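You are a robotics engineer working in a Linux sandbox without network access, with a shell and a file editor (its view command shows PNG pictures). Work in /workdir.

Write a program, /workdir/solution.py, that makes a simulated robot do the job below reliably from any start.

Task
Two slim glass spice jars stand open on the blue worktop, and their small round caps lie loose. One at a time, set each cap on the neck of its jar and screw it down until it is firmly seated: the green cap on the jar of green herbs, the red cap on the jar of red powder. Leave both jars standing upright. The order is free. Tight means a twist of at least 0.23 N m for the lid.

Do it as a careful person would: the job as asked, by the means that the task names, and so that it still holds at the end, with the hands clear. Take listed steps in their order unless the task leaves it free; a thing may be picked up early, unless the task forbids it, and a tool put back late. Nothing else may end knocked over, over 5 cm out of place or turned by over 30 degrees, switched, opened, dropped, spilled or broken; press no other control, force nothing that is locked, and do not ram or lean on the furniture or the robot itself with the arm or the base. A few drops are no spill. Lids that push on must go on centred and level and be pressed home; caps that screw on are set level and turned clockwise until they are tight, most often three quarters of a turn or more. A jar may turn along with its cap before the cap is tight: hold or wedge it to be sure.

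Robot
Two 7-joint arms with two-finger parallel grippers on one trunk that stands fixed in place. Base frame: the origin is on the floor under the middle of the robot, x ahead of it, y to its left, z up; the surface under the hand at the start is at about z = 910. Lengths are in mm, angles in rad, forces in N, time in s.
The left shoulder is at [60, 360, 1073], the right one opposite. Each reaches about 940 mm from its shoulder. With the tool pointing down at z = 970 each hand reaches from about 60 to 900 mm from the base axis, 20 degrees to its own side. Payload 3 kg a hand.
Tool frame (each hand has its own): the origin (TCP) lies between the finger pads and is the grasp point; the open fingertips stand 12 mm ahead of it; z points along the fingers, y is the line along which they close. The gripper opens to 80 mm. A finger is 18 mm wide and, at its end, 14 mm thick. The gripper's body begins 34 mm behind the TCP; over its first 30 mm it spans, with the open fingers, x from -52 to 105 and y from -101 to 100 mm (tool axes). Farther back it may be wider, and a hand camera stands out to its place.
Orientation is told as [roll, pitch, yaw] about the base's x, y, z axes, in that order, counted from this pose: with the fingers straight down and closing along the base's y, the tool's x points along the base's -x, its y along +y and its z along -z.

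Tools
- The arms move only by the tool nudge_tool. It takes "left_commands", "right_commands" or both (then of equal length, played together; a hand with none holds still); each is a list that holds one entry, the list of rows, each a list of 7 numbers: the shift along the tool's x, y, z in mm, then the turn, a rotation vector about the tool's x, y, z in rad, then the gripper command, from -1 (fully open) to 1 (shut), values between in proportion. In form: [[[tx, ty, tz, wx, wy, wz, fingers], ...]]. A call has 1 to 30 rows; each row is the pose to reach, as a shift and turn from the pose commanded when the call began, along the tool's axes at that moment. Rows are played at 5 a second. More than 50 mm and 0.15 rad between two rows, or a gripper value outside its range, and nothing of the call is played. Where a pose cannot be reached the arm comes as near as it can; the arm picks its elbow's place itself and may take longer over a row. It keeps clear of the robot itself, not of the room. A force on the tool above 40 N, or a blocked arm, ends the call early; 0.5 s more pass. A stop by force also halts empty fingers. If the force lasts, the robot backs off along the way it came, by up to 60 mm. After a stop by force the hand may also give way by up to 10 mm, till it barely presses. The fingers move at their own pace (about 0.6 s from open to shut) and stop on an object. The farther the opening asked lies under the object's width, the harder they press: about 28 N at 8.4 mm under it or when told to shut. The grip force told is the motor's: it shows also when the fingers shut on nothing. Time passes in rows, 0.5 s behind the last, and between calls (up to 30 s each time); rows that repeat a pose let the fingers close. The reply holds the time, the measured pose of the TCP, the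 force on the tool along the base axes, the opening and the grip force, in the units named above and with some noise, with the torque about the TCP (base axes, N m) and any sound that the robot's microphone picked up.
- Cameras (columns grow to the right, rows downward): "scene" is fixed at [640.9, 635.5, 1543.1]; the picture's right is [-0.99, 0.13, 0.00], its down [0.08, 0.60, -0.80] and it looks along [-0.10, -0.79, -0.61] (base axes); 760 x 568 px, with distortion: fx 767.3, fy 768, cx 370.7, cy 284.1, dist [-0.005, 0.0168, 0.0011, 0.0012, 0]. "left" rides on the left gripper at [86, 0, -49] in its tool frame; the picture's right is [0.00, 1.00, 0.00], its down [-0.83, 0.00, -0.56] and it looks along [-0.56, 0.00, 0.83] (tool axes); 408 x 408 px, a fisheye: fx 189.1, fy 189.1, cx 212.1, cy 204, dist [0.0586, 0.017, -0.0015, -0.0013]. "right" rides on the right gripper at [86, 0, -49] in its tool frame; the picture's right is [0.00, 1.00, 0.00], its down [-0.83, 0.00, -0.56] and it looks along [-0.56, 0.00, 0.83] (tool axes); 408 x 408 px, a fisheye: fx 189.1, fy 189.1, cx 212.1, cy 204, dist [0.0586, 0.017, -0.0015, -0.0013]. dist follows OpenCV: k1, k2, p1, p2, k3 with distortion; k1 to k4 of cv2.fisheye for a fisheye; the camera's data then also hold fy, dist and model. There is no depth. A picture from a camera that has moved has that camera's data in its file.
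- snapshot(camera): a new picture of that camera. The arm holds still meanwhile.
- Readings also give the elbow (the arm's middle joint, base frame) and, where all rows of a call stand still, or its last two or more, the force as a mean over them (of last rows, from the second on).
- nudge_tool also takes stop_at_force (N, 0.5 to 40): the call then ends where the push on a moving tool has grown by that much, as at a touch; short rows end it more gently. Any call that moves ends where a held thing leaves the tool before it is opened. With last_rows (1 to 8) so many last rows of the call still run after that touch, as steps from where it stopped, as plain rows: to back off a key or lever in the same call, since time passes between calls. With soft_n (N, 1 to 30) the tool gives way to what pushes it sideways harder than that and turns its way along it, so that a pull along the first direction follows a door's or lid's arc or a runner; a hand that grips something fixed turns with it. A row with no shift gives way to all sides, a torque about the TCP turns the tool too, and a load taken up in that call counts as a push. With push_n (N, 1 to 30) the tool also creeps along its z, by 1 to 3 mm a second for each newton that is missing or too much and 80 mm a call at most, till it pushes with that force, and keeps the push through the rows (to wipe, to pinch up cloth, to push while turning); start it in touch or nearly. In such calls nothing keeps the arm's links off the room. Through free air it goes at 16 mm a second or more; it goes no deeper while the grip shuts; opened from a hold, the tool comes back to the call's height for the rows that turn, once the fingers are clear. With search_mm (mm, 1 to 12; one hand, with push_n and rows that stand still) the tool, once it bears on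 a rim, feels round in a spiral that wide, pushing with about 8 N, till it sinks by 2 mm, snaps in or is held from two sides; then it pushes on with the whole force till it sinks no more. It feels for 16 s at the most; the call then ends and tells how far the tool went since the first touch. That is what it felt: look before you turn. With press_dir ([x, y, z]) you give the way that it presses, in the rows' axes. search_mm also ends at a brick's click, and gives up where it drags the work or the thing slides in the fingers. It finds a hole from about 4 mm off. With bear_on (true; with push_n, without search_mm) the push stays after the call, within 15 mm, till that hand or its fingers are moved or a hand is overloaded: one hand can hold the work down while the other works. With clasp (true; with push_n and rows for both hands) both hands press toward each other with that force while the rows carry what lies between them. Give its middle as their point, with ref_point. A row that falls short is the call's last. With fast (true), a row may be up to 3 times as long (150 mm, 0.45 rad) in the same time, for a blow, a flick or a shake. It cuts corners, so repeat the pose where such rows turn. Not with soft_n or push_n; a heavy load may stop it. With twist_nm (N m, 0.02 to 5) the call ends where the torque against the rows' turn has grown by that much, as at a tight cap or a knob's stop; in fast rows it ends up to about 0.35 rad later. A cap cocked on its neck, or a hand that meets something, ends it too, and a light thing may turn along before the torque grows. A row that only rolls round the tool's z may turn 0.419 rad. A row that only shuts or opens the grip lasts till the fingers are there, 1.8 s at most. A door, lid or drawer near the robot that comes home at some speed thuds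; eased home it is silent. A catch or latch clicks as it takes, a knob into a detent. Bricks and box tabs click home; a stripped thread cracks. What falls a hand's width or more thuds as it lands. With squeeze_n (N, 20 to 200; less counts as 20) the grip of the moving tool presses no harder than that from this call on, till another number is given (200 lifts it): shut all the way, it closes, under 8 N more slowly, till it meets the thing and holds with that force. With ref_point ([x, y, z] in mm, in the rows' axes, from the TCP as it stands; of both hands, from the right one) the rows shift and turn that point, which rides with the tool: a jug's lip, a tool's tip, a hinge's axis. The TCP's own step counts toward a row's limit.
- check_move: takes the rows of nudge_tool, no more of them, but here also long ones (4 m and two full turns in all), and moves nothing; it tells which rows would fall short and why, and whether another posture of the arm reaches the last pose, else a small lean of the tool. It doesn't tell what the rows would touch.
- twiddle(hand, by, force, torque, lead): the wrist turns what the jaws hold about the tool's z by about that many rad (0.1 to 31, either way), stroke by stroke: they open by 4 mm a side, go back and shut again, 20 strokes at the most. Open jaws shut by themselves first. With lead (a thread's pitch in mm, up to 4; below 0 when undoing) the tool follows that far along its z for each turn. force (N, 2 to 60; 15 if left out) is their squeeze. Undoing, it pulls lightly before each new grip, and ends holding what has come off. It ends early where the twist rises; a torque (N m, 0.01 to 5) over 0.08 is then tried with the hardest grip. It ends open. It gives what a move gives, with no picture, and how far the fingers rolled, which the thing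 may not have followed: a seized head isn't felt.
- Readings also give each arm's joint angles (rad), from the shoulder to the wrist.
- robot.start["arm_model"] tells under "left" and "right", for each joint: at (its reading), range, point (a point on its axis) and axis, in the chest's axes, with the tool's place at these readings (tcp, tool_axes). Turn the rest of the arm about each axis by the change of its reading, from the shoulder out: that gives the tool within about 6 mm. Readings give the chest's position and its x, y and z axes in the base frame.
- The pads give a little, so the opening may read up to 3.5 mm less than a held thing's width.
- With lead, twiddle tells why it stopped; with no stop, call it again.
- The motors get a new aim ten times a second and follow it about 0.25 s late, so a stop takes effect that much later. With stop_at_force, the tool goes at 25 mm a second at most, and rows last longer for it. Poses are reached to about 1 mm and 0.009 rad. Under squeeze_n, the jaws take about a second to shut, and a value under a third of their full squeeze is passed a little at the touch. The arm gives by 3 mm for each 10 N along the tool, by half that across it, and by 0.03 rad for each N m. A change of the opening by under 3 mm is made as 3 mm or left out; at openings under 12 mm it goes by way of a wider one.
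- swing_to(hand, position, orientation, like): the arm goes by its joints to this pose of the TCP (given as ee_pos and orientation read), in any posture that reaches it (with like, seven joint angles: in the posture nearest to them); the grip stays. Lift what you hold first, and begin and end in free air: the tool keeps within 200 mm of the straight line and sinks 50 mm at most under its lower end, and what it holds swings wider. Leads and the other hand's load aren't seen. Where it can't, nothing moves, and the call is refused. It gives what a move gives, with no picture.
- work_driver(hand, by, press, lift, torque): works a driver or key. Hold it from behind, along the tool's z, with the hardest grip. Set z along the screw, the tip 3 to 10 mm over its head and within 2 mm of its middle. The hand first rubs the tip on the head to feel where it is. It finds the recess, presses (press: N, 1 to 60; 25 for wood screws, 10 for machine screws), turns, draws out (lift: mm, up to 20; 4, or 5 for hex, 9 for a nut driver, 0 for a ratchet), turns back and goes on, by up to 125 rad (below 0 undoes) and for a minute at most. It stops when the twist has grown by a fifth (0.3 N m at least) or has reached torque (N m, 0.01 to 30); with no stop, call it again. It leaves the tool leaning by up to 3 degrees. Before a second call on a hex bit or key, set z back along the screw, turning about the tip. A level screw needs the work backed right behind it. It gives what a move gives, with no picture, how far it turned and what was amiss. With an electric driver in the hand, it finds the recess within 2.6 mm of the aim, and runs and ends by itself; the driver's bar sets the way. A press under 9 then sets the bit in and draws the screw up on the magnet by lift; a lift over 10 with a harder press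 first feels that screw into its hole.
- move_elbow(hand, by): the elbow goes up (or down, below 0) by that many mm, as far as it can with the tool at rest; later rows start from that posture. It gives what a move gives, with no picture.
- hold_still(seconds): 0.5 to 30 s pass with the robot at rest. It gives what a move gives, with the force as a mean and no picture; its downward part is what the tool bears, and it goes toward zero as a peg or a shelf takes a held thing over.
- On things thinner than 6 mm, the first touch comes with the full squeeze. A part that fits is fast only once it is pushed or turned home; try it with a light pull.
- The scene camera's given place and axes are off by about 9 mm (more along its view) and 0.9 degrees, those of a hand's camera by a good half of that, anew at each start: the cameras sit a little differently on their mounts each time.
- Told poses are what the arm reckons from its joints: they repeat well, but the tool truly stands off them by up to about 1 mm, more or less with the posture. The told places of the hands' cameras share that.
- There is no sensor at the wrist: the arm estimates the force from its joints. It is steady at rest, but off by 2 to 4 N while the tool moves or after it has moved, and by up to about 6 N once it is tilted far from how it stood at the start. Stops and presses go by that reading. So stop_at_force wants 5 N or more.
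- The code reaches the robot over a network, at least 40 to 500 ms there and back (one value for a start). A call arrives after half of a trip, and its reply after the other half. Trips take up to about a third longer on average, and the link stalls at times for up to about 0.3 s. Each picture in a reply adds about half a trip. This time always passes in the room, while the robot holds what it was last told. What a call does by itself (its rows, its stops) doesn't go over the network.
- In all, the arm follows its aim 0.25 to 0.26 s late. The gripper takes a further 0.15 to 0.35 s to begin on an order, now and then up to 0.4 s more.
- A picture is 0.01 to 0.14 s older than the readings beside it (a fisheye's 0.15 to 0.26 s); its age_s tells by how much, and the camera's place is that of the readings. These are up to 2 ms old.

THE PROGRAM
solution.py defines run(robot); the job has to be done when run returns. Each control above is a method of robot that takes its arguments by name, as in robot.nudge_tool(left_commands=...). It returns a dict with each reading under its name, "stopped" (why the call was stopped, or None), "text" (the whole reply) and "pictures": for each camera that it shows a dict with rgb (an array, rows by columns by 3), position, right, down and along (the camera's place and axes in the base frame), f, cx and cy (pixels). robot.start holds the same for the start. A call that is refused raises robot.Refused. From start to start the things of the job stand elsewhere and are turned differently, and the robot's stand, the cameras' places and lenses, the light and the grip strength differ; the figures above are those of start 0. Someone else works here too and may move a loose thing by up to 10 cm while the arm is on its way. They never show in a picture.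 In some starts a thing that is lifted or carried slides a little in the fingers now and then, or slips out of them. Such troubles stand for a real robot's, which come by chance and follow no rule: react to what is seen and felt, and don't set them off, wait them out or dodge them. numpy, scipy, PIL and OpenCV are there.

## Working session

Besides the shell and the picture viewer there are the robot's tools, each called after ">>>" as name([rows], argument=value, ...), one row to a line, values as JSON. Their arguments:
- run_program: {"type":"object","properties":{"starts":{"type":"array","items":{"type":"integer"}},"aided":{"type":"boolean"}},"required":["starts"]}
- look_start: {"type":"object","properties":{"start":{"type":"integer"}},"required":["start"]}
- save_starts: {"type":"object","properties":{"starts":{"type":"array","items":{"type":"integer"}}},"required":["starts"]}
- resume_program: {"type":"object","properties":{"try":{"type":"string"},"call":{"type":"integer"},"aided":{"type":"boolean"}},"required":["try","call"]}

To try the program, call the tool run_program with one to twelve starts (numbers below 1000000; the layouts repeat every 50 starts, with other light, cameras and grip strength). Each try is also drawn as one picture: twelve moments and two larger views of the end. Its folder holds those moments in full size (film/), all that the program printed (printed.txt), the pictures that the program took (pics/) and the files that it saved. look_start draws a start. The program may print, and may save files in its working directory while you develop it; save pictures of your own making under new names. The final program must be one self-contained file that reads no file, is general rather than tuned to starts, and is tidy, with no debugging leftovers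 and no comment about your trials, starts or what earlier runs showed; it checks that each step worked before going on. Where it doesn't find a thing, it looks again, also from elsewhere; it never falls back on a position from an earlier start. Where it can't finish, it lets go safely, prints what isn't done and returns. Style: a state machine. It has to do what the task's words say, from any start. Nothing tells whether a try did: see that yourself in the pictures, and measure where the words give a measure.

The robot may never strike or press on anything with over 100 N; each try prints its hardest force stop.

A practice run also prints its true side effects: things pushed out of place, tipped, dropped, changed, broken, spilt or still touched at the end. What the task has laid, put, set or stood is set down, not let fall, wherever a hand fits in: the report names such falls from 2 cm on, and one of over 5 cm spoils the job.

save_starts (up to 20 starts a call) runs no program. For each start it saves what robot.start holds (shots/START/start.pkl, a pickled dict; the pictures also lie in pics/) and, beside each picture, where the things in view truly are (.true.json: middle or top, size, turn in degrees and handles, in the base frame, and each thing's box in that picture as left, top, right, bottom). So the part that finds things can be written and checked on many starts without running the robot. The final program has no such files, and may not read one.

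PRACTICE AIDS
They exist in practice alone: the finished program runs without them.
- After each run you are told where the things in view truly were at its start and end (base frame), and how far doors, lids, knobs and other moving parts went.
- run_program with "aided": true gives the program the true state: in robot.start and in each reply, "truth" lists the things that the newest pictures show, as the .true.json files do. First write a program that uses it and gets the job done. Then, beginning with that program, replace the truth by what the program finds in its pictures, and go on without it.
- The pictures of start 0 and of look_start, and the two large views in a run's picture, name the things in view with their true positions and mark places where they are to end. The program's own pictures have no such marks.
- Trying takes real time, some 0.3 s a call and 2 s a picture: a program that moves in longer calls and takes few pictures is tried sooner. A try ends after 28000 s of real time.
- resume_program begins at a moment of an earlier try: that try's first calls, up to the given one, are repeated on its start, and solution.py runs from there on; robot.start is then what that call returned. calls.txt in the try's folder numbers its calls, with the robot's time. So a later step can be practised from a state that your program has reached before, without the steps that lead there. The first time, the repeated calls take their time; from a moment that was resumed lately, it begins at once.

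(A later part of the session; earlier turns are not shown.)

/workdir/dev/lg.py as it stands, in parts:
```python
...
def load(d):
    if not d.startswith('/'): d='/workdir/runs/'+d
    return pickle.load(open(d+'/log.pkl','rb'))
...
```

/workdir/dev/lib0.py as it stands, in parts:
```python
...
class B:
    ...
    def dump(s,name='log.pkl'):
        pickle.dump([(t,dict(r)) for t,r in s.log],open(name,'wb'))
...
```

>>> run_program(starts=[40,41,42,43,44,45,46,47,48,49])

```text
start 40: the program ran to its end; ended at 390 s after 212 calls; force stops 0; side effects: none; picture: runs/048_start40/film.png
truly, at the start (base frame, mm): spice jar middle [478.0, 0.0, 960.0], turned 38.0 degrees; spice jar middle [491.0, -121.0, 960.0], turned 24.0 degrees; lid middle [570.0, -55.0, 919.0], turned -90.0 degrees; lid middle [570.0, 145.0, 919.0], turned -90.0 degrees; corner drawer middle [655.0, -285.0, 770.0], slid to 0.0 (shut 0.0, open 380.0); red canister lid middle [1000.0, -375.0, 1065.0], turned -90.0 degrees; cooker oven dial middle [498.0, 342.0, 857.0], turned to 0.0 degrees (shut 0.0, open 260.0)
truly, at the end (base frame, mm): spice jar middle [478.0, 1.0, 960.0], turned 36.0 degrees; spice jar middle [493.0, -123.0, 960.0], turned 15.0 degrees; batter bowl middle [427.0, -711.0, 978.0], turned -66.0 degrees; cooker front right knob middle [498.0, 473.0, 857.0], turned to 180.0 degrees (shut 180.0, open 0.0); cooker oven dial middle [498.0, 342.0, 857.0], turned to 0.0 degrees (shut 0.0, open 260.0); lid middle [493.0, -123.0, 1004.0], turned -8.0 degrees; cooker back right knob middle [498.0, 604.0, 857.0], turned to 180.0 degrees (shut 180.0, open 0.0)
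truly, parts that move: corner drawer slides from 0 (shut) to 380 (open) mm: 0 at the start, 0 to 0 on the way, 0 at the end; cooker oven dial turns from 0 (shut) to 260 (open) degrees: 0 at the start, 0 to 0 on the way, 0 at the end; cooker-side drawer slides from 0 (shut) to 380 (open) mm: 0 at the start, 0 to 0 on the way, 0 at the end; cooker front right knob turns from 180 (shut) to 0 (open) degrees: 180 at the start, 180 to 180 on the way, 180 at the end; cooker back right knob turns from 180 (shut) to 0 (open) degrees: 180 at the start, 180 to 180 on the way, 180 at the end
Both caps are on tight.

start 41: the program ran to its end; ended at 518 s after 338 calls; force stops 0; side effects: none; picture: runs/048_start41/film.png
truly, at the start (base frame, mm): spice jar middle [849.0, -101.0, 960.0], turned 79.0 degrees; spice jar middle [870.0, -354.0, 960.0], turned 162.0 degrees; lid middle [620.0, -34.0, 919.0], turned -90.0 degrees; lid middle [620.0, -234.0, 919.0], turned -90.0 degrees; cooker oven dial middle [548.0, 342.0, 857.0], turned to 0.0 degrees (shut 0.0, open 260.0); batter bowl middle [477.0, -711.0, 978.0], turned -66.0 degrees
truly, at the end (base frame, mm): spice jar middle [850.0, -100.0, 960.0], turned 73.0 degrees; spice jar middle [873.0, -353.0, 960.0], turned 159.0 degrees; batter bowl middle [477.0, -711.0, 978.0], turned -66.0 degrees; cooker front right knob middle [548.0, 473.0, 857.0], turned to 180.0 degrees (shut 180.0, open 0.0); cooker oven dial middle [548.0, 342.0, 857.0], turned to 0.0 degrees (shut 0.0, open 260.0); baking sheet middle [150.0, -699.0, 915.0], turned -90.0 degrees; cooker back right knob middle [548.0, 604.0, 857.0], turned to 180.0 degrees (shut 180.0, open 0.0)
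truly, parts that move: cooker oven dial turns from 0 (shut) to 260 (open) degrees: 0 at the start, 0 to 0 on the way, 0 at the end; cooker-side drawer slides from 0 (shut) to 380 (open) mm: 0 at the start, 0 to 0 on the way, 0 at the end; cooker front right knob turns from 180 (shut) to 0 (open) degrees: 180 at the start, 180 to 180 on the way, 180 at the end; cooker back right knob turns from 180 (shut) to 0 (open) degrees: 180 at the start, 180 to 180 on the way, 180 at the end; corner drawer slides from 0 (shut) to 380 (open) mm: 0 at the start, 0 to 0 on the way, 0 at the end
Both caps are on tight.

start 42: the program ran to its end; ended at 410 s after 263 calls; force stops 0; side effects: none; picture: runs/048_start42/film.png
truly, at the start (base frame, mm): spice jar middle [712.0, -163.0, 960.0], turned -52.0 degrees; spice jar middle [767.0, -370.0, 960.0], turned 4.0 degrees; lid middle [570.0, -96.0, 919.0], turned -90.0 degrees; lid middle [570.0, -296.0, 919.0], turned -90.0 degrees; cooker-side drawer middle [655.0, 30.0, 771.0], slid to 0.0 (shut 0.0, open 380.0); cooker oven dial middle [498.0, 292.0, 857.0], turned to 0.0 degrees (shut 0.0, open 260.0); batter bowl middle [427.0, -761.0, 978.0], turned -66.0 degrees
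truly, at the end (base frame, mm): spice jar middle [710.0, -163.0, 960.0], turned -62.0 degrees; spice jar middle [766.0, -370.0, 960.0], turned -1.0 degrees; cooker front right knob middle [498.0, 423.0, 857.0], turned to 180.0 degrees (shut 180.0, open 0.0); cooker back right knob middle [498.0, 554.0, 857.0], turned to 180.0 degrees (shut 180.0, open 0.0); cooker oven dial middle [498.0, 292.0, 857.0], turned to 0.0 degrees (shut 0.0, open 260.0); batter bowl middle [427.0, -761.0, 978.0], turned -66.0 degrees
truly, parts that move: cooker-side drawer slides from 0 (shut) to 380 (open) mm: 0 at the start, 0 to 0 on the way, 0 at the end; cooker oven dial turns from 0 (shut) to 260 (open) degrees: 0 at the start, 0 to 0 on the way, 0 at the end; cooker front right knob turns from 180 (shut) to 0 (open) degrees: 180 at the start, 180 to 180 on the way, 180 at the end; cooker back right knob turns from 180 (shut) to 0 (open) degrees: 180 at the start, 180 to 180 on the way, 180 at the end; corner drawer slides from 0 (shut) to 380 (open) mm: 0 at the start, 0 to 0 on the way, 0 at the end
Both caps are on tight.

start 43: the program ran to its end; ended at 471 s after 289 calls; force stops 0; side effects: none; picture: runs/048_start43/film.png
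truly, at the start (base frame, mm): spice jar middle [752.0, 83.0, 960.0], turned -73.0 degrees; spice jar middle [687.0, 7.0, 960.0], turned -175.0 degrees; cooker oven dial middle [548.0, 342.0, 857.0], turned to 0.0 degrees (shut 0.0, open 260.0); cooker front right knob middle [548.0, 473.0, 857.0], turned to 180.0 degrees (shut 180.0, open 0.0); lid middle [620.0, 103.0, 919.0], turned -90.0 degrees; lid middle [620.0, -97.0, 919.0], turned -90.0 degrees; cooker back right knob middle [548.0, 604.0, 857.0], turned to 180.0 degrees (shut 180.0, open 0.0)
truly, at the end (base frame, mm): spice jar middle [748.0, 79.0, 960.0], turned -76.0 degrees; spice jar middle [688.0, 7.0, 960.0], turned -178.0 degrees; batter bowl middle [477.0, -711.0, 978.0], turned -66.0 degrees; cooker front right knob middle [548.0, 473.0, 857.0], turned to 180.0 degrees (shut 180.0, open 0.0); cooker oven dial middle [548.0, 342.0, 857.0], turned to 0.0 degrees (shut 0.0, open 260.0); baking sheet middle [150.0, -699.0, 915.0], turned -90.0 degrees; cooker back right knob middle [548.0, 604.0, 857.0], turned to 180.0 degrees (shut 180.0, open 0.0)
truly, parts that move: cooker oven dial turns from 0 (shut) to 260 (open) degrees: 0 at the start, 0 to 0 on the way, 0 at the end; cooker front right knob turns from 180 (shut) to 0 (open) degrees: 180 at the start, 180 to 180 on the way, 180 at the end; cooker back right knob turns from 180 (shut) to 0 (open) degrees: 180 at the start, 180 to 180 on the way, 180 at the end; cooker-side drawer slides from 0 (shut) to 380 (open) mm: 0 at the start, 0 to 0 on the way, 0 at the end; corner drawer slides from 0 (shut) to 380 (open) mm: 0 at the start, 0 to 0 on the way, 0 at the end
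shift: the green jar has slid in the fingers
Both caps are on tight.

start 44: the program ran to its end; ended at 501 s after 265 calls; force stops 0; side effects: none; picture: runs/048_start44/film.png
truly, at the start (base frame, mm): spice jar middle [588.0, -182.0, 960.0], turned 151.0 degrees; spice jar middle [786.0, -335.0, 960.0], turned -141.0 degrees; lid middle [570.0, -48.0, 919.0], turned -90.0 degrees; lid middle [570.0, -248.0, 919.0], turned -90.0 degrees; batter bowl middle [427.0, -711.0, 978.0], turned -66.0 degrees; cooker oven dial middle [498.0, 342.0, 857.0], turned to 0.0 degrees (shut 0.0, open 260.0)
truly, at the end (base frame, mm): spice jar middle [587.0, -181.0, 960.0], turned 143.0 degrees; spice jar middle [783.0, -337.0, 960.0], turned -153.0 degrees; batter bowl middle [427.0, -711.0, 978.0], turned -66.0 degrees; cooker front right knob middle [498.0, 473.0, 857.0], turned to 180.0 degrees (shut 180.0, open 0.0); cooker oven dial middle [498.0, 342.0, 857.0], turned to 0.0 degrees (shut 0.0, open 260.0); lid middle [587.0, -181.0, 1004.0], turned -8.0 degrees; cooker back right knob middle [498.0, 604.0, 857.0], turned to 180.0 degrees (shut 180.0, open 0.0)
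truly, parts that move: cooker oven dial turns from 0 (shut) to 260 (open) degrees: 0 at the start, 0 to 0 on the way, 0 at the end; cooker-side drawer slides from 0 (shut) to 380 (open) mm: 0 at the start, 0 to 0 on the way, 0 at the end; cooker front right knob turns from 180 (shut) to 0 (open) degrees: 180 at the start, 180 to 180 on the way, 180 at the end; corner drawer slides from 0 (shut) to 380 (open) mm: 0 at the start, 0 to 0 on the way, 0 at the end; cooker back right knob turns from 180 (shut) to 0 (open) degrees: 180 at the start, 180 to 180 on the way, 180 at the end
Both caps are on tight.

start 45: the program ran to its end; ended at 410 s after 239 calls; force stops 0; side effects: none; picture: runs/048_start45/film.png
truly, at the start (base frame, mm): spice jar middle [686.0, -55.0, 960.0], turned -24.0 degrees; spice jar middle [798.0, -198.0, 960.0], turned 8.0 degrees; lid middle [520.0, 128.0, 919.0], turned -90.0 degrees; lid middle [520.0, -72.0, 919.0], turned -90.0 degrees; cooker oven dial middle [448.0, 342.0, 857.0], turned to 0.0 degrees (shut 0.0, open 260.0); red canister lid middle [950.0, -392.0, 1065.0], turned -90.0 degrees; cooker-side drawer middle [605.0, 80.0, 771.0], slid to 0.0 (shut 0.0, open 380.0)
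truly, at the end (base frame, mm): spice jar middle [685.0, -56.0, 960.0], turned -25.0 degrees; spice jar middle [799.0, -199.0, 960.0], turned -2.0 degrees; cooker front right knob middle [448.0, 473.0, 857.0], turned to 180.0 degrees (shut 180.0, open 0.0); batter bowl middle [377.0, -710.0, 978.0], turned -66.0 degrees; cooker oven dial middle [448.0, 342.0, 857.0], turned to 0.0 degrees (shut 0.0, open 260.0)
truly, parts that move: cooker oven dial turns from 0 (shut) to 260 (open) degrees: 0 at the start, 0 to 0 on the way, 0 at the end; cooker-side drawer slides from 0 (shut) to 380 (open) mm: 0 at the start, 0 to 0 on the way, 0 at the end; cooker front right knob turns from 180 (shut) to 0 (open) degrees: 180 at the start, 180 to 180 on the way, 180 at the end; cooker back right knob turns from 180 (shut) to 0 (open) degrees: 180 at the start, 180 to 180 on the way, 180 at the end
Both caps are on tight.

start 46: the program ran to its end; ended at 482 s after 240 calls; force stops 0; side effects: none; picture: runs/048_start46/film.png
truly, at the start (base frame, mm): spice jar middle [726.0, -197.0, 960.0], turned -166.0 degrees; spice jar middle [635.0, -446.0, 960.0], turned -90.0 degrees; lid middle [570.0, 80.0, 919.0], turned -90.0 degrees; lid middle [570.0, -120.0, 919.0], turned -90.0 degrees
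truly, at the end (base frame, mm): spice jar middle [690.0, -198.0, 960.0], turned -166.0 degrees; spice jar middle [632.0, -446.0, 960.0], turned -94.0 degrees; lid middle [632.0, -446.0, 1004.0], turned -4.0 degrees; batter bowl middle [427.0, -711.0, 978.0], turned -66.0 degrees; cooker front right knob middle [498.0, 473.0, 857.0], turned to 180.0 degrees (shut 180.0, open 0.0); cooker oven dial middle [498.0, 342.0, 857.0], turned to 0.0 degrees (shut 0.0, open 260.0); cooker back right knob middle [498.0, 604.0, 857.0], turned to 180.0 degrees (shut 180.0, open 0.0)
truly, parts that move: cooker-side drawer slides from 0 (shut) to 380 (open) mm: 0 at the start, 0 to 0 on the way, 0 at the end; cooker oven dial turns from 0 (shut) to 260 (open) degrees: 0 at the start, 0 to 0 on the way, 0 at the end; cooker front right knob turns from 180 (shut) to 0 (open) degrees: 180 at the start, 180 to 180 on the way, 180 at the end; cooker back right knob turns from 180 (shut) to 0 (open) degrees: 180 at the start, 180 to 180 on the way, 180 at the end; corner drawer slides from 0 (shut) to 380 (open) mm: 0 at the start, 0 to 0 on the way, 0 at the end; microwave power dial turns from -60 (shut) to 60 (open) degrees: 60 at the start, 60 to 60 on the way, 60 at the end; microwave timer dial turns from 0 (shut) to 270 (open) degrees: 0 at the start, 0 to 0 on the way, 0 at the end
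Both caps are on tight.

start 47: the program ran to its end; ended at 550 s after 296 calls; force stops 0; side effects: none; picture: runs/048_start47/film.png
truly, at the start (base frame, mm): spice jar middle [742.0, 222.0, 960.0], turned 126.0 degrees; spice jar middle [610.0, -50.0, 960.0], turned -73.0 degrees; lid middle [520.0, -23.0, 919.0], turned -90.0 degrees; lid middle [520.0, 177.0, 919.0], turned -90.0 degrees; red canister lid middle [950.0, -343.0, 1065.0], turned -90.0 degrees; cooker oven dial middle [448.0, 342.0, 857.0], turned to 0.0 degrees (shut 0.0, open 260.0); red canister middle [950.0, -343.0, 990.0], turned -90.0 degrees; cooker front right knob middle [448.0, 473.0, 857.0], turned to 180.0 degrees (shut 180.0, open 0.0); corner drawer middle [605.0, -285.0, 770.0], slid to 0.0 (shut 0.0, open 380.0)
truly, at the end (base frame, mm): spice jar middle [742.0, 226.0, 960.0], turned 120.0 degrees; spice jar middle [610.0, -50.0, 960.0], turned -78.0 degrees; batter bowl middle [377.0, -711.0, 978.0], turned -66.0 degrees; cooker front right knob middle [448.0, 473.0, 857.0], turned to 180.0 degrees (shut 180.0, open 0.0); cooker oven dial middle [448.0, 342.0, 857.0], turned to 0.0 degrees (shut 0.0, open 260.0); cooker back right knob middle [448.0, 604.0, 857.0], turned to 180.0 degrees (shut 180.0, open 0.0)
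truly, parts that move: cooker oven dial turns from 0 (shut) to 260 (open) degrees: 0 at the start, 0 to 0 on the way, 0 at the end; cooker front right knob turns from 180 (shut) to 0 (open) degrees: 180 at the start, 180 to 180 on the way, 180 at the end; corner drawer slides from 0 (shut) to 380 (open) mm: 0 at the start, 0 to 0 on the way, 0 at the end; cooker-side drawer slides from 0 (shut) to 380 (open) mm: 0 at the start, 0 to 0 on the way, 0 at the end; cooker back right knob turns from 180 (shut) to 0 (open) degrees: 180 at the start, 180 to 180 on the way, 180 at the end
shift: the green jar has slid in the fingers
shift: the green jar has slid in the fingers
shift: the green jar has slid in the fingers
Both caps are on tight.

start 48: the program ran to its end; ended at 392 s after 235 calls; force stops 0; side effects: none; picture: runs/048_start48/film.png
truly, at the start (base frame, mm): spice jar middle [656.0, 45.0, 960.0], turned -138.0 degrees; spice jar middle [766.0, -245.0, 960.0], turned 71.0 degrees; lid middle [520.0, 79.0, 919.0], turned -90.0 degrees; lid middle [520.0, -121.0, 919.0], turned -90.0 degrees; cooker oven dial middle [448.0, 342.0, 857.0], turned to 0.0 degrees (shut 0.0, open 260.0); corner drawer middle [605.0, -285.0, 770.0], slid to 0.0 (shut 0.0, open 380.0); red canister lid middle [950.0, -441.0, 1065.0], turned -90.0 degrees; cooker front right knob middle [448.0, 473.0, 857.0], turned to 180.0 degrees (shut 180.0, open 0.0)
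truly, at the end (base frame, mm): spice jar middle [656.0, 45.0, 960.0], turned -140.0 degrees; spice jar middle [766.0, -244.0, 960.0], turned 65.0 degrees; cooker front right knob middle [448.0, 473.0, 857.0], turned to 180.0 degrees (shut 180.0, open 0.0); batter bowl middle [377.0, -710.0, 978.0], turned -66.0 degrees; cooker oven dial middle [448.0, 342.0, 857.0], turned to 0.0 degrees (shut 0.0, open 260.0)
truly, parts that move: cooker oven dial turns from 0 (shut) to 260 (open) degrees: 0 at the start, 0 to 0 on the way, 0 at the end; corner drawer slides from 0 (shut) to 380 (open) mm: 0 at the start, 0 to 0 on the way, 0 at the end; cooker front right knob turns from 180 (shut) to 0 (open) degrees: 180 at the start, 180 to 180 on the way, 180 at the end; cooker-side drawer slides from 0 (shut) to 380 (open) mm: 0 at the start, 0 to 0 on the way, 0 at the end; cooker back right knob turns from 180 (shut) to 0 (open) degrees: 180 at the start, 180 to 180 on the way, 180 at the end
Both caps are on tight.

start 49: the program ran to its end; ended at 438 s after 272 calls; force stops 0; side effects: none; picture: runs/048_start49/film.png
truly, at the start (base frame, mm): spice jar middle [669.0, 5.0, 960.0], turned -37.0 degrees; spice jar middle [774.0, -173.0, 960.0], turned 68.0 degrees; lid middle [570.0, -220.0, 919.0], turned -90.0 degrees; lid middle [570.0, -20.0, 919.0], turned -90.0 degrees; cooker oven dial middle [498.0, 342.0, 857.0], turned to 0.0 degrees (shut 0.0, open 260.0)
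truly, at the end (base frame, mm): spice jar middle [667.0, 5.0, 960.0], turned -40.0 degrees; spice jar middle [774.0, -174.0, 960.0], turned 60.0 degrees; batter bowl middle [427.0, -710.0, 978.0], turned -66.0 degrees; cooker front right knob middle [498.0, 473.0, 857.0], turned to 180.0 degrees (shut 180.0, open 0.0); cooker oven dial middle [498.0, 342.0, 857.0], turned to 0.0 degrees (shut 0.0, open 260.0); cooker back right knob middle [498.0, 604.0, 857.0], turned to 180.0 degrees (shut 180.0, open 0.0)
truly, parts that move: cooker oven dial turns from 0 (shut) to 260 (open) degrees: 0 at the start, 0 to 0 on the way, 0 at the end; cooker-side drawer slides from 0 (shut) to 380 (open) mm: 0 at the start, 0 to 0 on the way, 0 at the end; cooker front right knob turns from 180 (shut) to 0 (open) degrees: 180 at the start, 180 to 180 on the way, 180 at the end; cooker back right knob turns from 180 (shut) to 0 (open) degrees: 180 at the start, 180 to 180 on the way, 180 at the end
shift: the red jar has slid in the fingers
Both caps are on tight.
```

View /workdir/runs/048_start40/film.png

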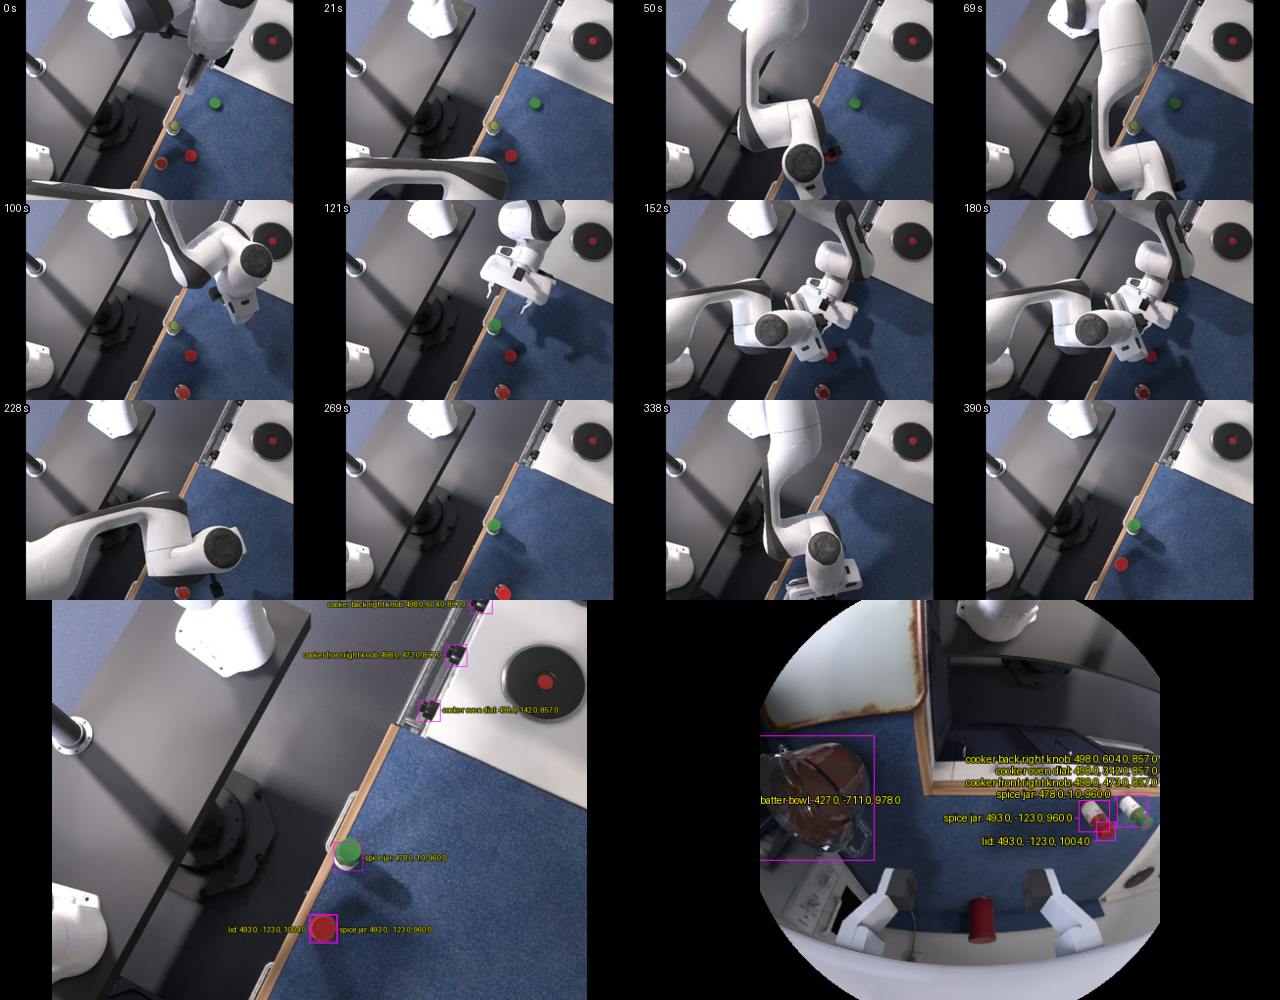

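```bash
cd /workdir/runs; ls 048_start40 048_start40/film; ls 048_start40/pics | tail -8; head -c 1500 048_start40/calls.txt; echo; grep -c "" 048_start4*/calls.txt; python -c "
from PIL import Image; print(Image.open('048_start40/film.png').size)"
```

```text
048_start40:
calls.txt
film
film.png
pics
printed.txt
solution.py

048_start40/film:
00_0s.png
01_21s.png
02_50s.png
03_69s.png
04_100s.png
05_121s.png
06_152s.png
07_180s.png
08_228s.png
09_269s.png
10_338s.png
11_390s.png
239_right.json
239_right.png
241_right.json
241_right.png
243_right.json
243_right.png
248_right.json
248_right.png
1 2.2 s nudge_tool
2 4.6 s nudge_tool
3 4.8 s snapshot
4 8.5 s nudge_tool
5 8.7 s snapshot
6 12.4 s nudge_tool
7 12.6 s snapshot
8 15.5 s nudge_tool
9 18.4 s nudge_tool
10 21.0 s nudge_tool
11 21.2 s snapshot
12 25.1 s nudge_tool
13 25.2 s snapshot
14 29.0 s nudge_tool
15 29.1 s snapshot
16 38.2 s nudge_tool
17 41.1 s nudge_tool
18 44.0 s nudge_tool
19 47.0 s nudge_tool
20 47.2 s snapshot
21 49.9 s nudge_tool
22 50.1 s snapshot
23 52.0 s nudge_tool
24 53.3 s nudge_tool
25 54.6 s nudge_tool
26 54.8 s snapshot
27 56.1 s nudge_tool
28 57.4 s nudge_tool
29 57.5 s snapshot
30 58.9 s nudge_tool
31 59.0 s snapshot
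32 60.4 s nudge_tool
33 60.5 s snapshot
34 61.9 s nudge_tool
35 62.0 s snapshot
36 63.4 s nudge_tool
37 63.5 s snapshot
38 64.9 s nudge_tool
39 65.0 s snapshot
40 66.8 s nudge_tool
41 68.8 s nudge_tool
42 70.0 s nudge_tool
43 71.3 s nudge_tool
44 71.4 s snapshot
45 75.7 s nudge_tool
46 75.8 s snapshot
47 79.6 s nudge_tool
48 79.7 s snapshot
49 83.5 s nudge_tool
50 83.6 s snapshot
51 87.5 s nudge_tool
52 87.6 s snapshot
53 93.9 s nudge_tool
54 94.0 s snapshot
55 95.8 s nudge_tool
56 97.1 s nudge_tool
57 98.5 s nudge_tool
58 100.0 s nudge_tool
59 101.7 s nudge_tool
60 101.8 s snapshot
61 103.2 s nudge_tool
62 104.0 s nudge_tool
63 106.9 s nudge_tool
64 108.3 s nudge_tool
65 109.6 s nudge_tool
66 110.7 s nudge_tool
67 113.5 s nudge_tool
68 116.4 s nudge_tool
69 119.4 s swing_to
70 121.0 s nudge_tool
71 121.1 s snapshot
72 127.2 s nudge_tool
73 127.3 s snapshot
74 130.3 s nudg
048_start40/calls.txt:212
048_start41/calls.txt:338
048_start42/calls.txt:263
048_start43/calls.txt:289
048_start44/calls.txt:265
048_start45/calls.txt:239
048_start46/calls.txt:240
048_start47/calls.txt:296
048_start48/calls.txt:235
048_start49/calls.txt:272
(1280, 1000)
```

```bash
cd /workdir/runs; cat 048_start40/pics/248_right.json; cat > /tmp/fin.py <<'E'
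import glob, json, numpy as np
from PIL import Image, ImageDraw
runs=sorted(glob.glob('/workdir/runs/048_start*'))
W,H=380,284
m=Image.new('RGB',(W*4,H*3))
for i,r in enumerate(runs):
    im=Image.open(sorted(glob.glob(r+'/film/*.png'))[-1]).convert('RGB').resize((W,H),Image.LANCZOS)
    ImageDraw.Draw(im).text((4,4),r[-7:],fill='yellow')
    m.paste(im,(W*(i%4),H*(i//4)))
m.save('/workdir/dev/fin_end.png')
rows=[]
for r in runs:
    row=[]
    for j in sorted(glob.glob(r+'/pics/*.json')):
        if 'scene' in j or 'true' in j: continue
        d=json.load(open(j))
        pos=d.get('position'); al=d.get('along')
        if pos[2]<1075 and al[2]>-0.75 and abs(d['right'][2])<0.1 and pos[2]>1040:
            row.append(j)
    print(r[-7:],[x.split('/')[-1] for x in row])
    rows.append(row)
import pickle; pickle.dump(rows,open('/tmp/rows.pkl','wb'))
E
python /tmp/fin.py
```

```text
{"position": [417.7, -163.5, 1142.2], "right": [-0.4999, 0.8661, 0.0006], "down": [0.7185, 0.4142, 0.5588], "along": [0.4837, 0.2797, -0.8293], "f": 189.1, "cx": 212.1, "cy": 204.0, "fy": 189.1, "dist": [0.0586, 0.017, -0.0015, -0.0013], "model": "fisheye", "age_s": 0.254}start40 ['090_left.json', '137_left.json', '174_right.json', '217_right.json']
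start41 ['108_right.json', '153_right.json', '162_right.json', '245_right.json', '287_right.json', '295_right.json', '335_right.json']
start42 ['070_left.json', '119_left.json', '208_left.json', '253_left.json']
start43 ['051_left.json', '167_left.json', '212_left.json', '248_right.json', '290_right.json']
start44 ['055_left.json', '106_left.json', '209_left.json', '262_left.json']
start45 ['026_right.json', '104_left.json', '152_left.json', '187_left.json', '231_left.json']
start46 ['096_left.json', '144_left.json', '201_left.json', '246_left.json']
start47 ['171_left.json', '212_left.json', '246_right.json', '287_right.json']
start48 ['073_left.json', '121_left.json', '191_left.json', '236_left.json']
start49 ['077_left.json', '123_left.json', '131_right.json', '229_left.json', '272_left.json']
```

View /workdir/dev/fin_end.png

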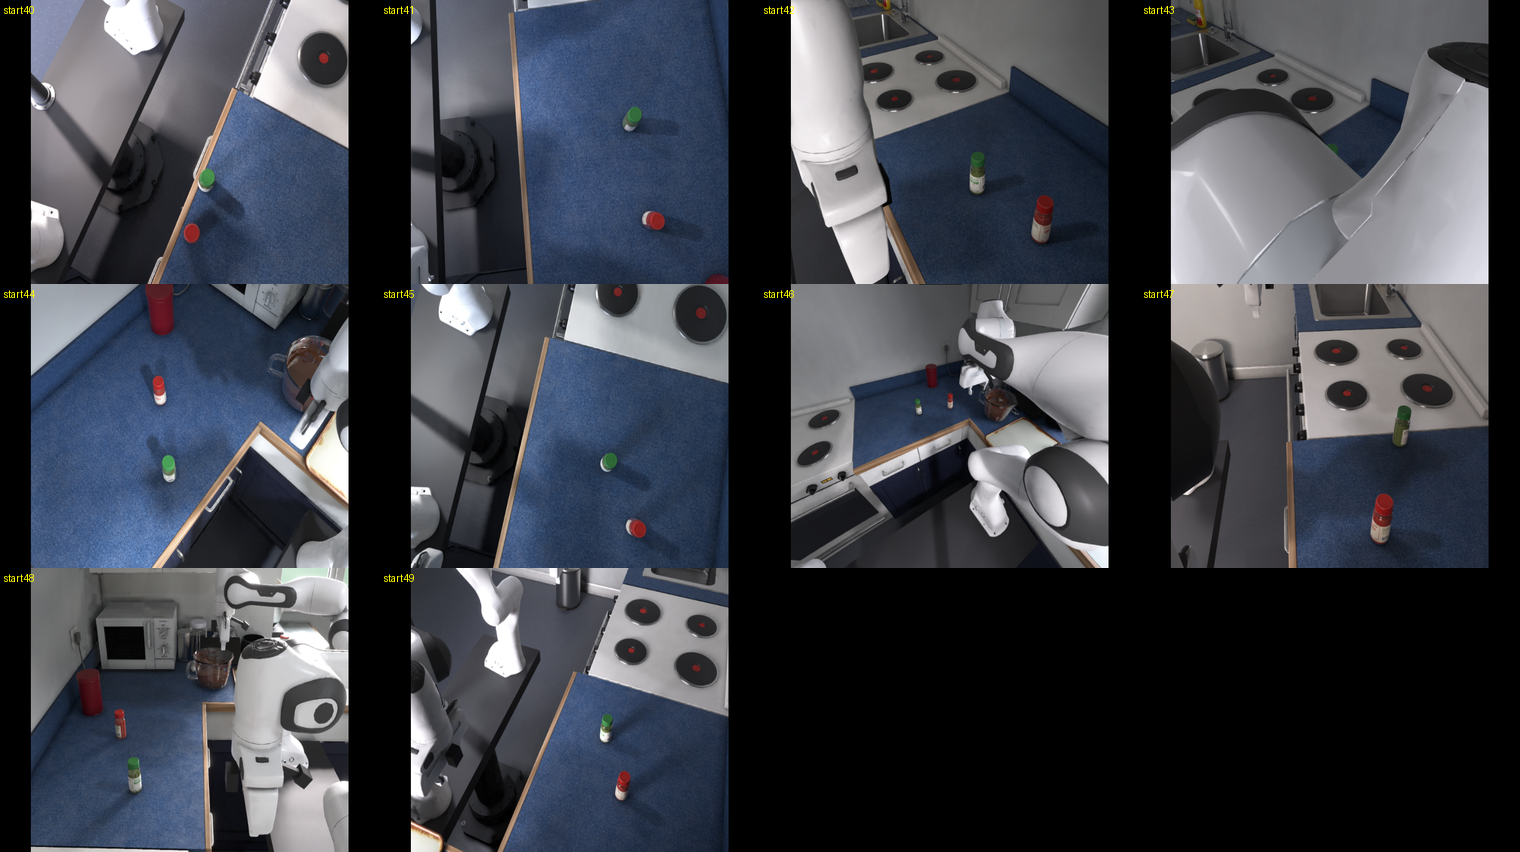

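```bash
cd /workdir/runs; cat > /tmp/fin2.py <<'E'
import json, pickle, numpy as np
from PIL import Image, ImageDraw
rows=pickle.load(open('/tmp/rows.pkl','rb'))
S=(150,210)
m=Image.new('RGB',(S[0]*8+20,S[1]*5))
for i,row in enumerate(rows):
    row=[j for j in row if abs(json.load(open(j))['along'][2]+0.655)<0.03]
    print([x.split('/')[-1] for x in row])
    for k,j in enumerate(row[:4]):
        im=Image.open(j[:-4]+'png').convert('RGB').crop((137,60,287,270))
        ImageDraw.Draw(im).text((2,2),j.split('/')[-3][-2:]+(' after' if k%2 else ' before'),fill='yellow')
        m.paste(im,(S[0]*(k+4*(i%2))+20*(i%2),S[1]*(i//2)))
m.save('/workdir/dev/fin_side.png')
E
python /tmp/fin2.py; cat 048_start43/printed.txt; diff 048_start40/solution.py ../solution.py && echo same
```

```text
['090_left.json', '137_left.json', '174_right.json', '217_right.json']
['108_right.json', '153_right.json', '245_right.json', '287_right.json']
['070_left.json', '119_left.json', '208_left.json', '253_left.json']
['167_left.json', '212_left.json', '248_right.json', '290_right.json']
['055_left.json', '106_left.json', '209_left.json', '262_left.json']
['104_left.json', '152_left.json', '187_left.json', '231_left.json']
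['096_left.json', '144_left.json', '201_left.json', '246_left.json']
['171_left.json', '212_left.json', '246_right.json', '287_right.json']
['073_left.json', '121_left.json', '191_left.json', '236_left.json']
['077_left.json', '123_left.json', '229_left.json', '272_left.json']
shift: the green jar has slid in the fingers
Both caps are on tight.
same
```

View /workdir/dev/fin_side.png

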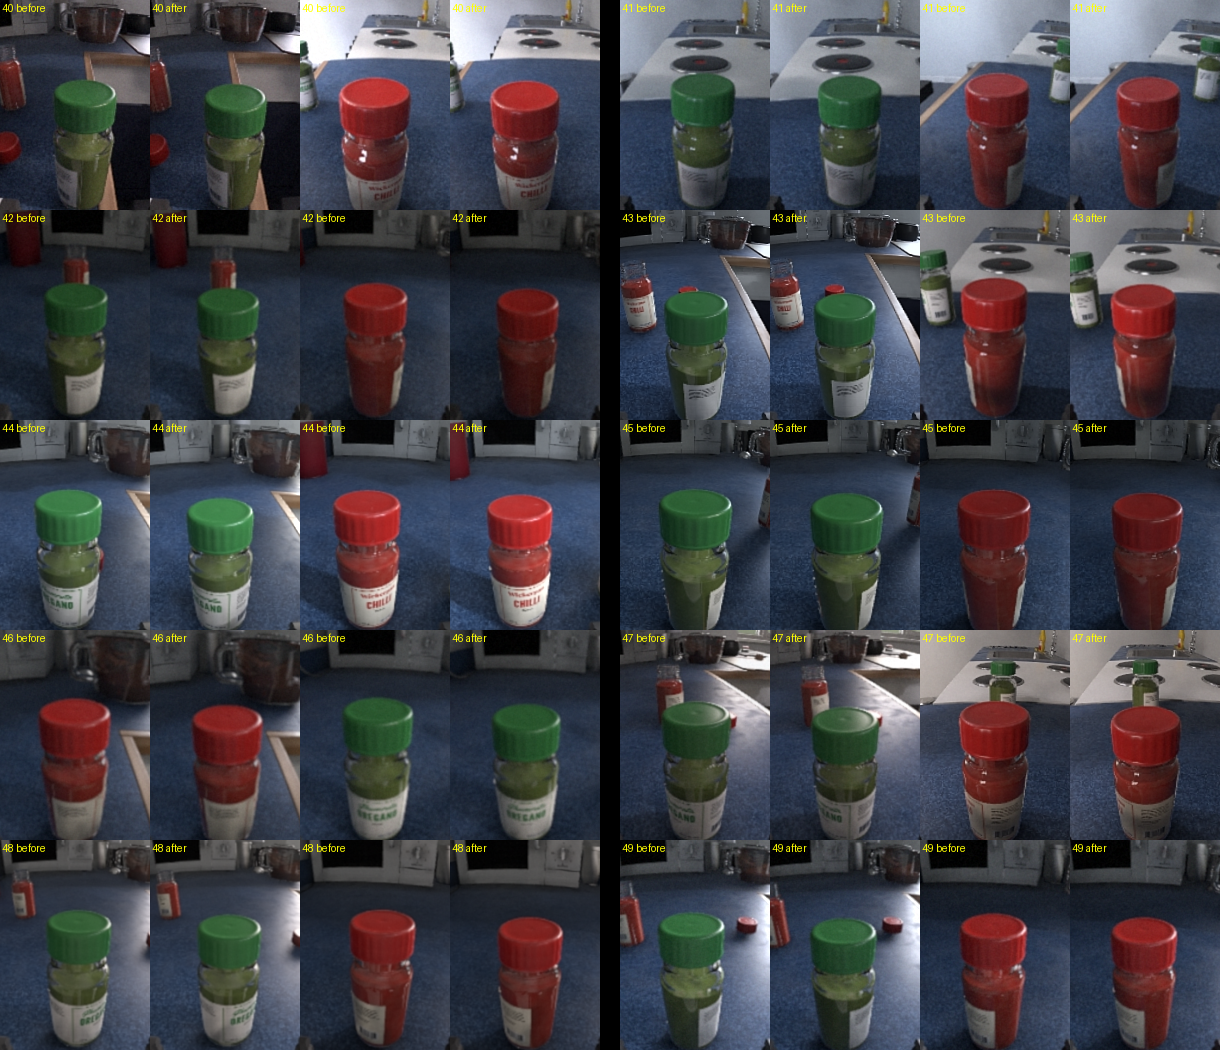

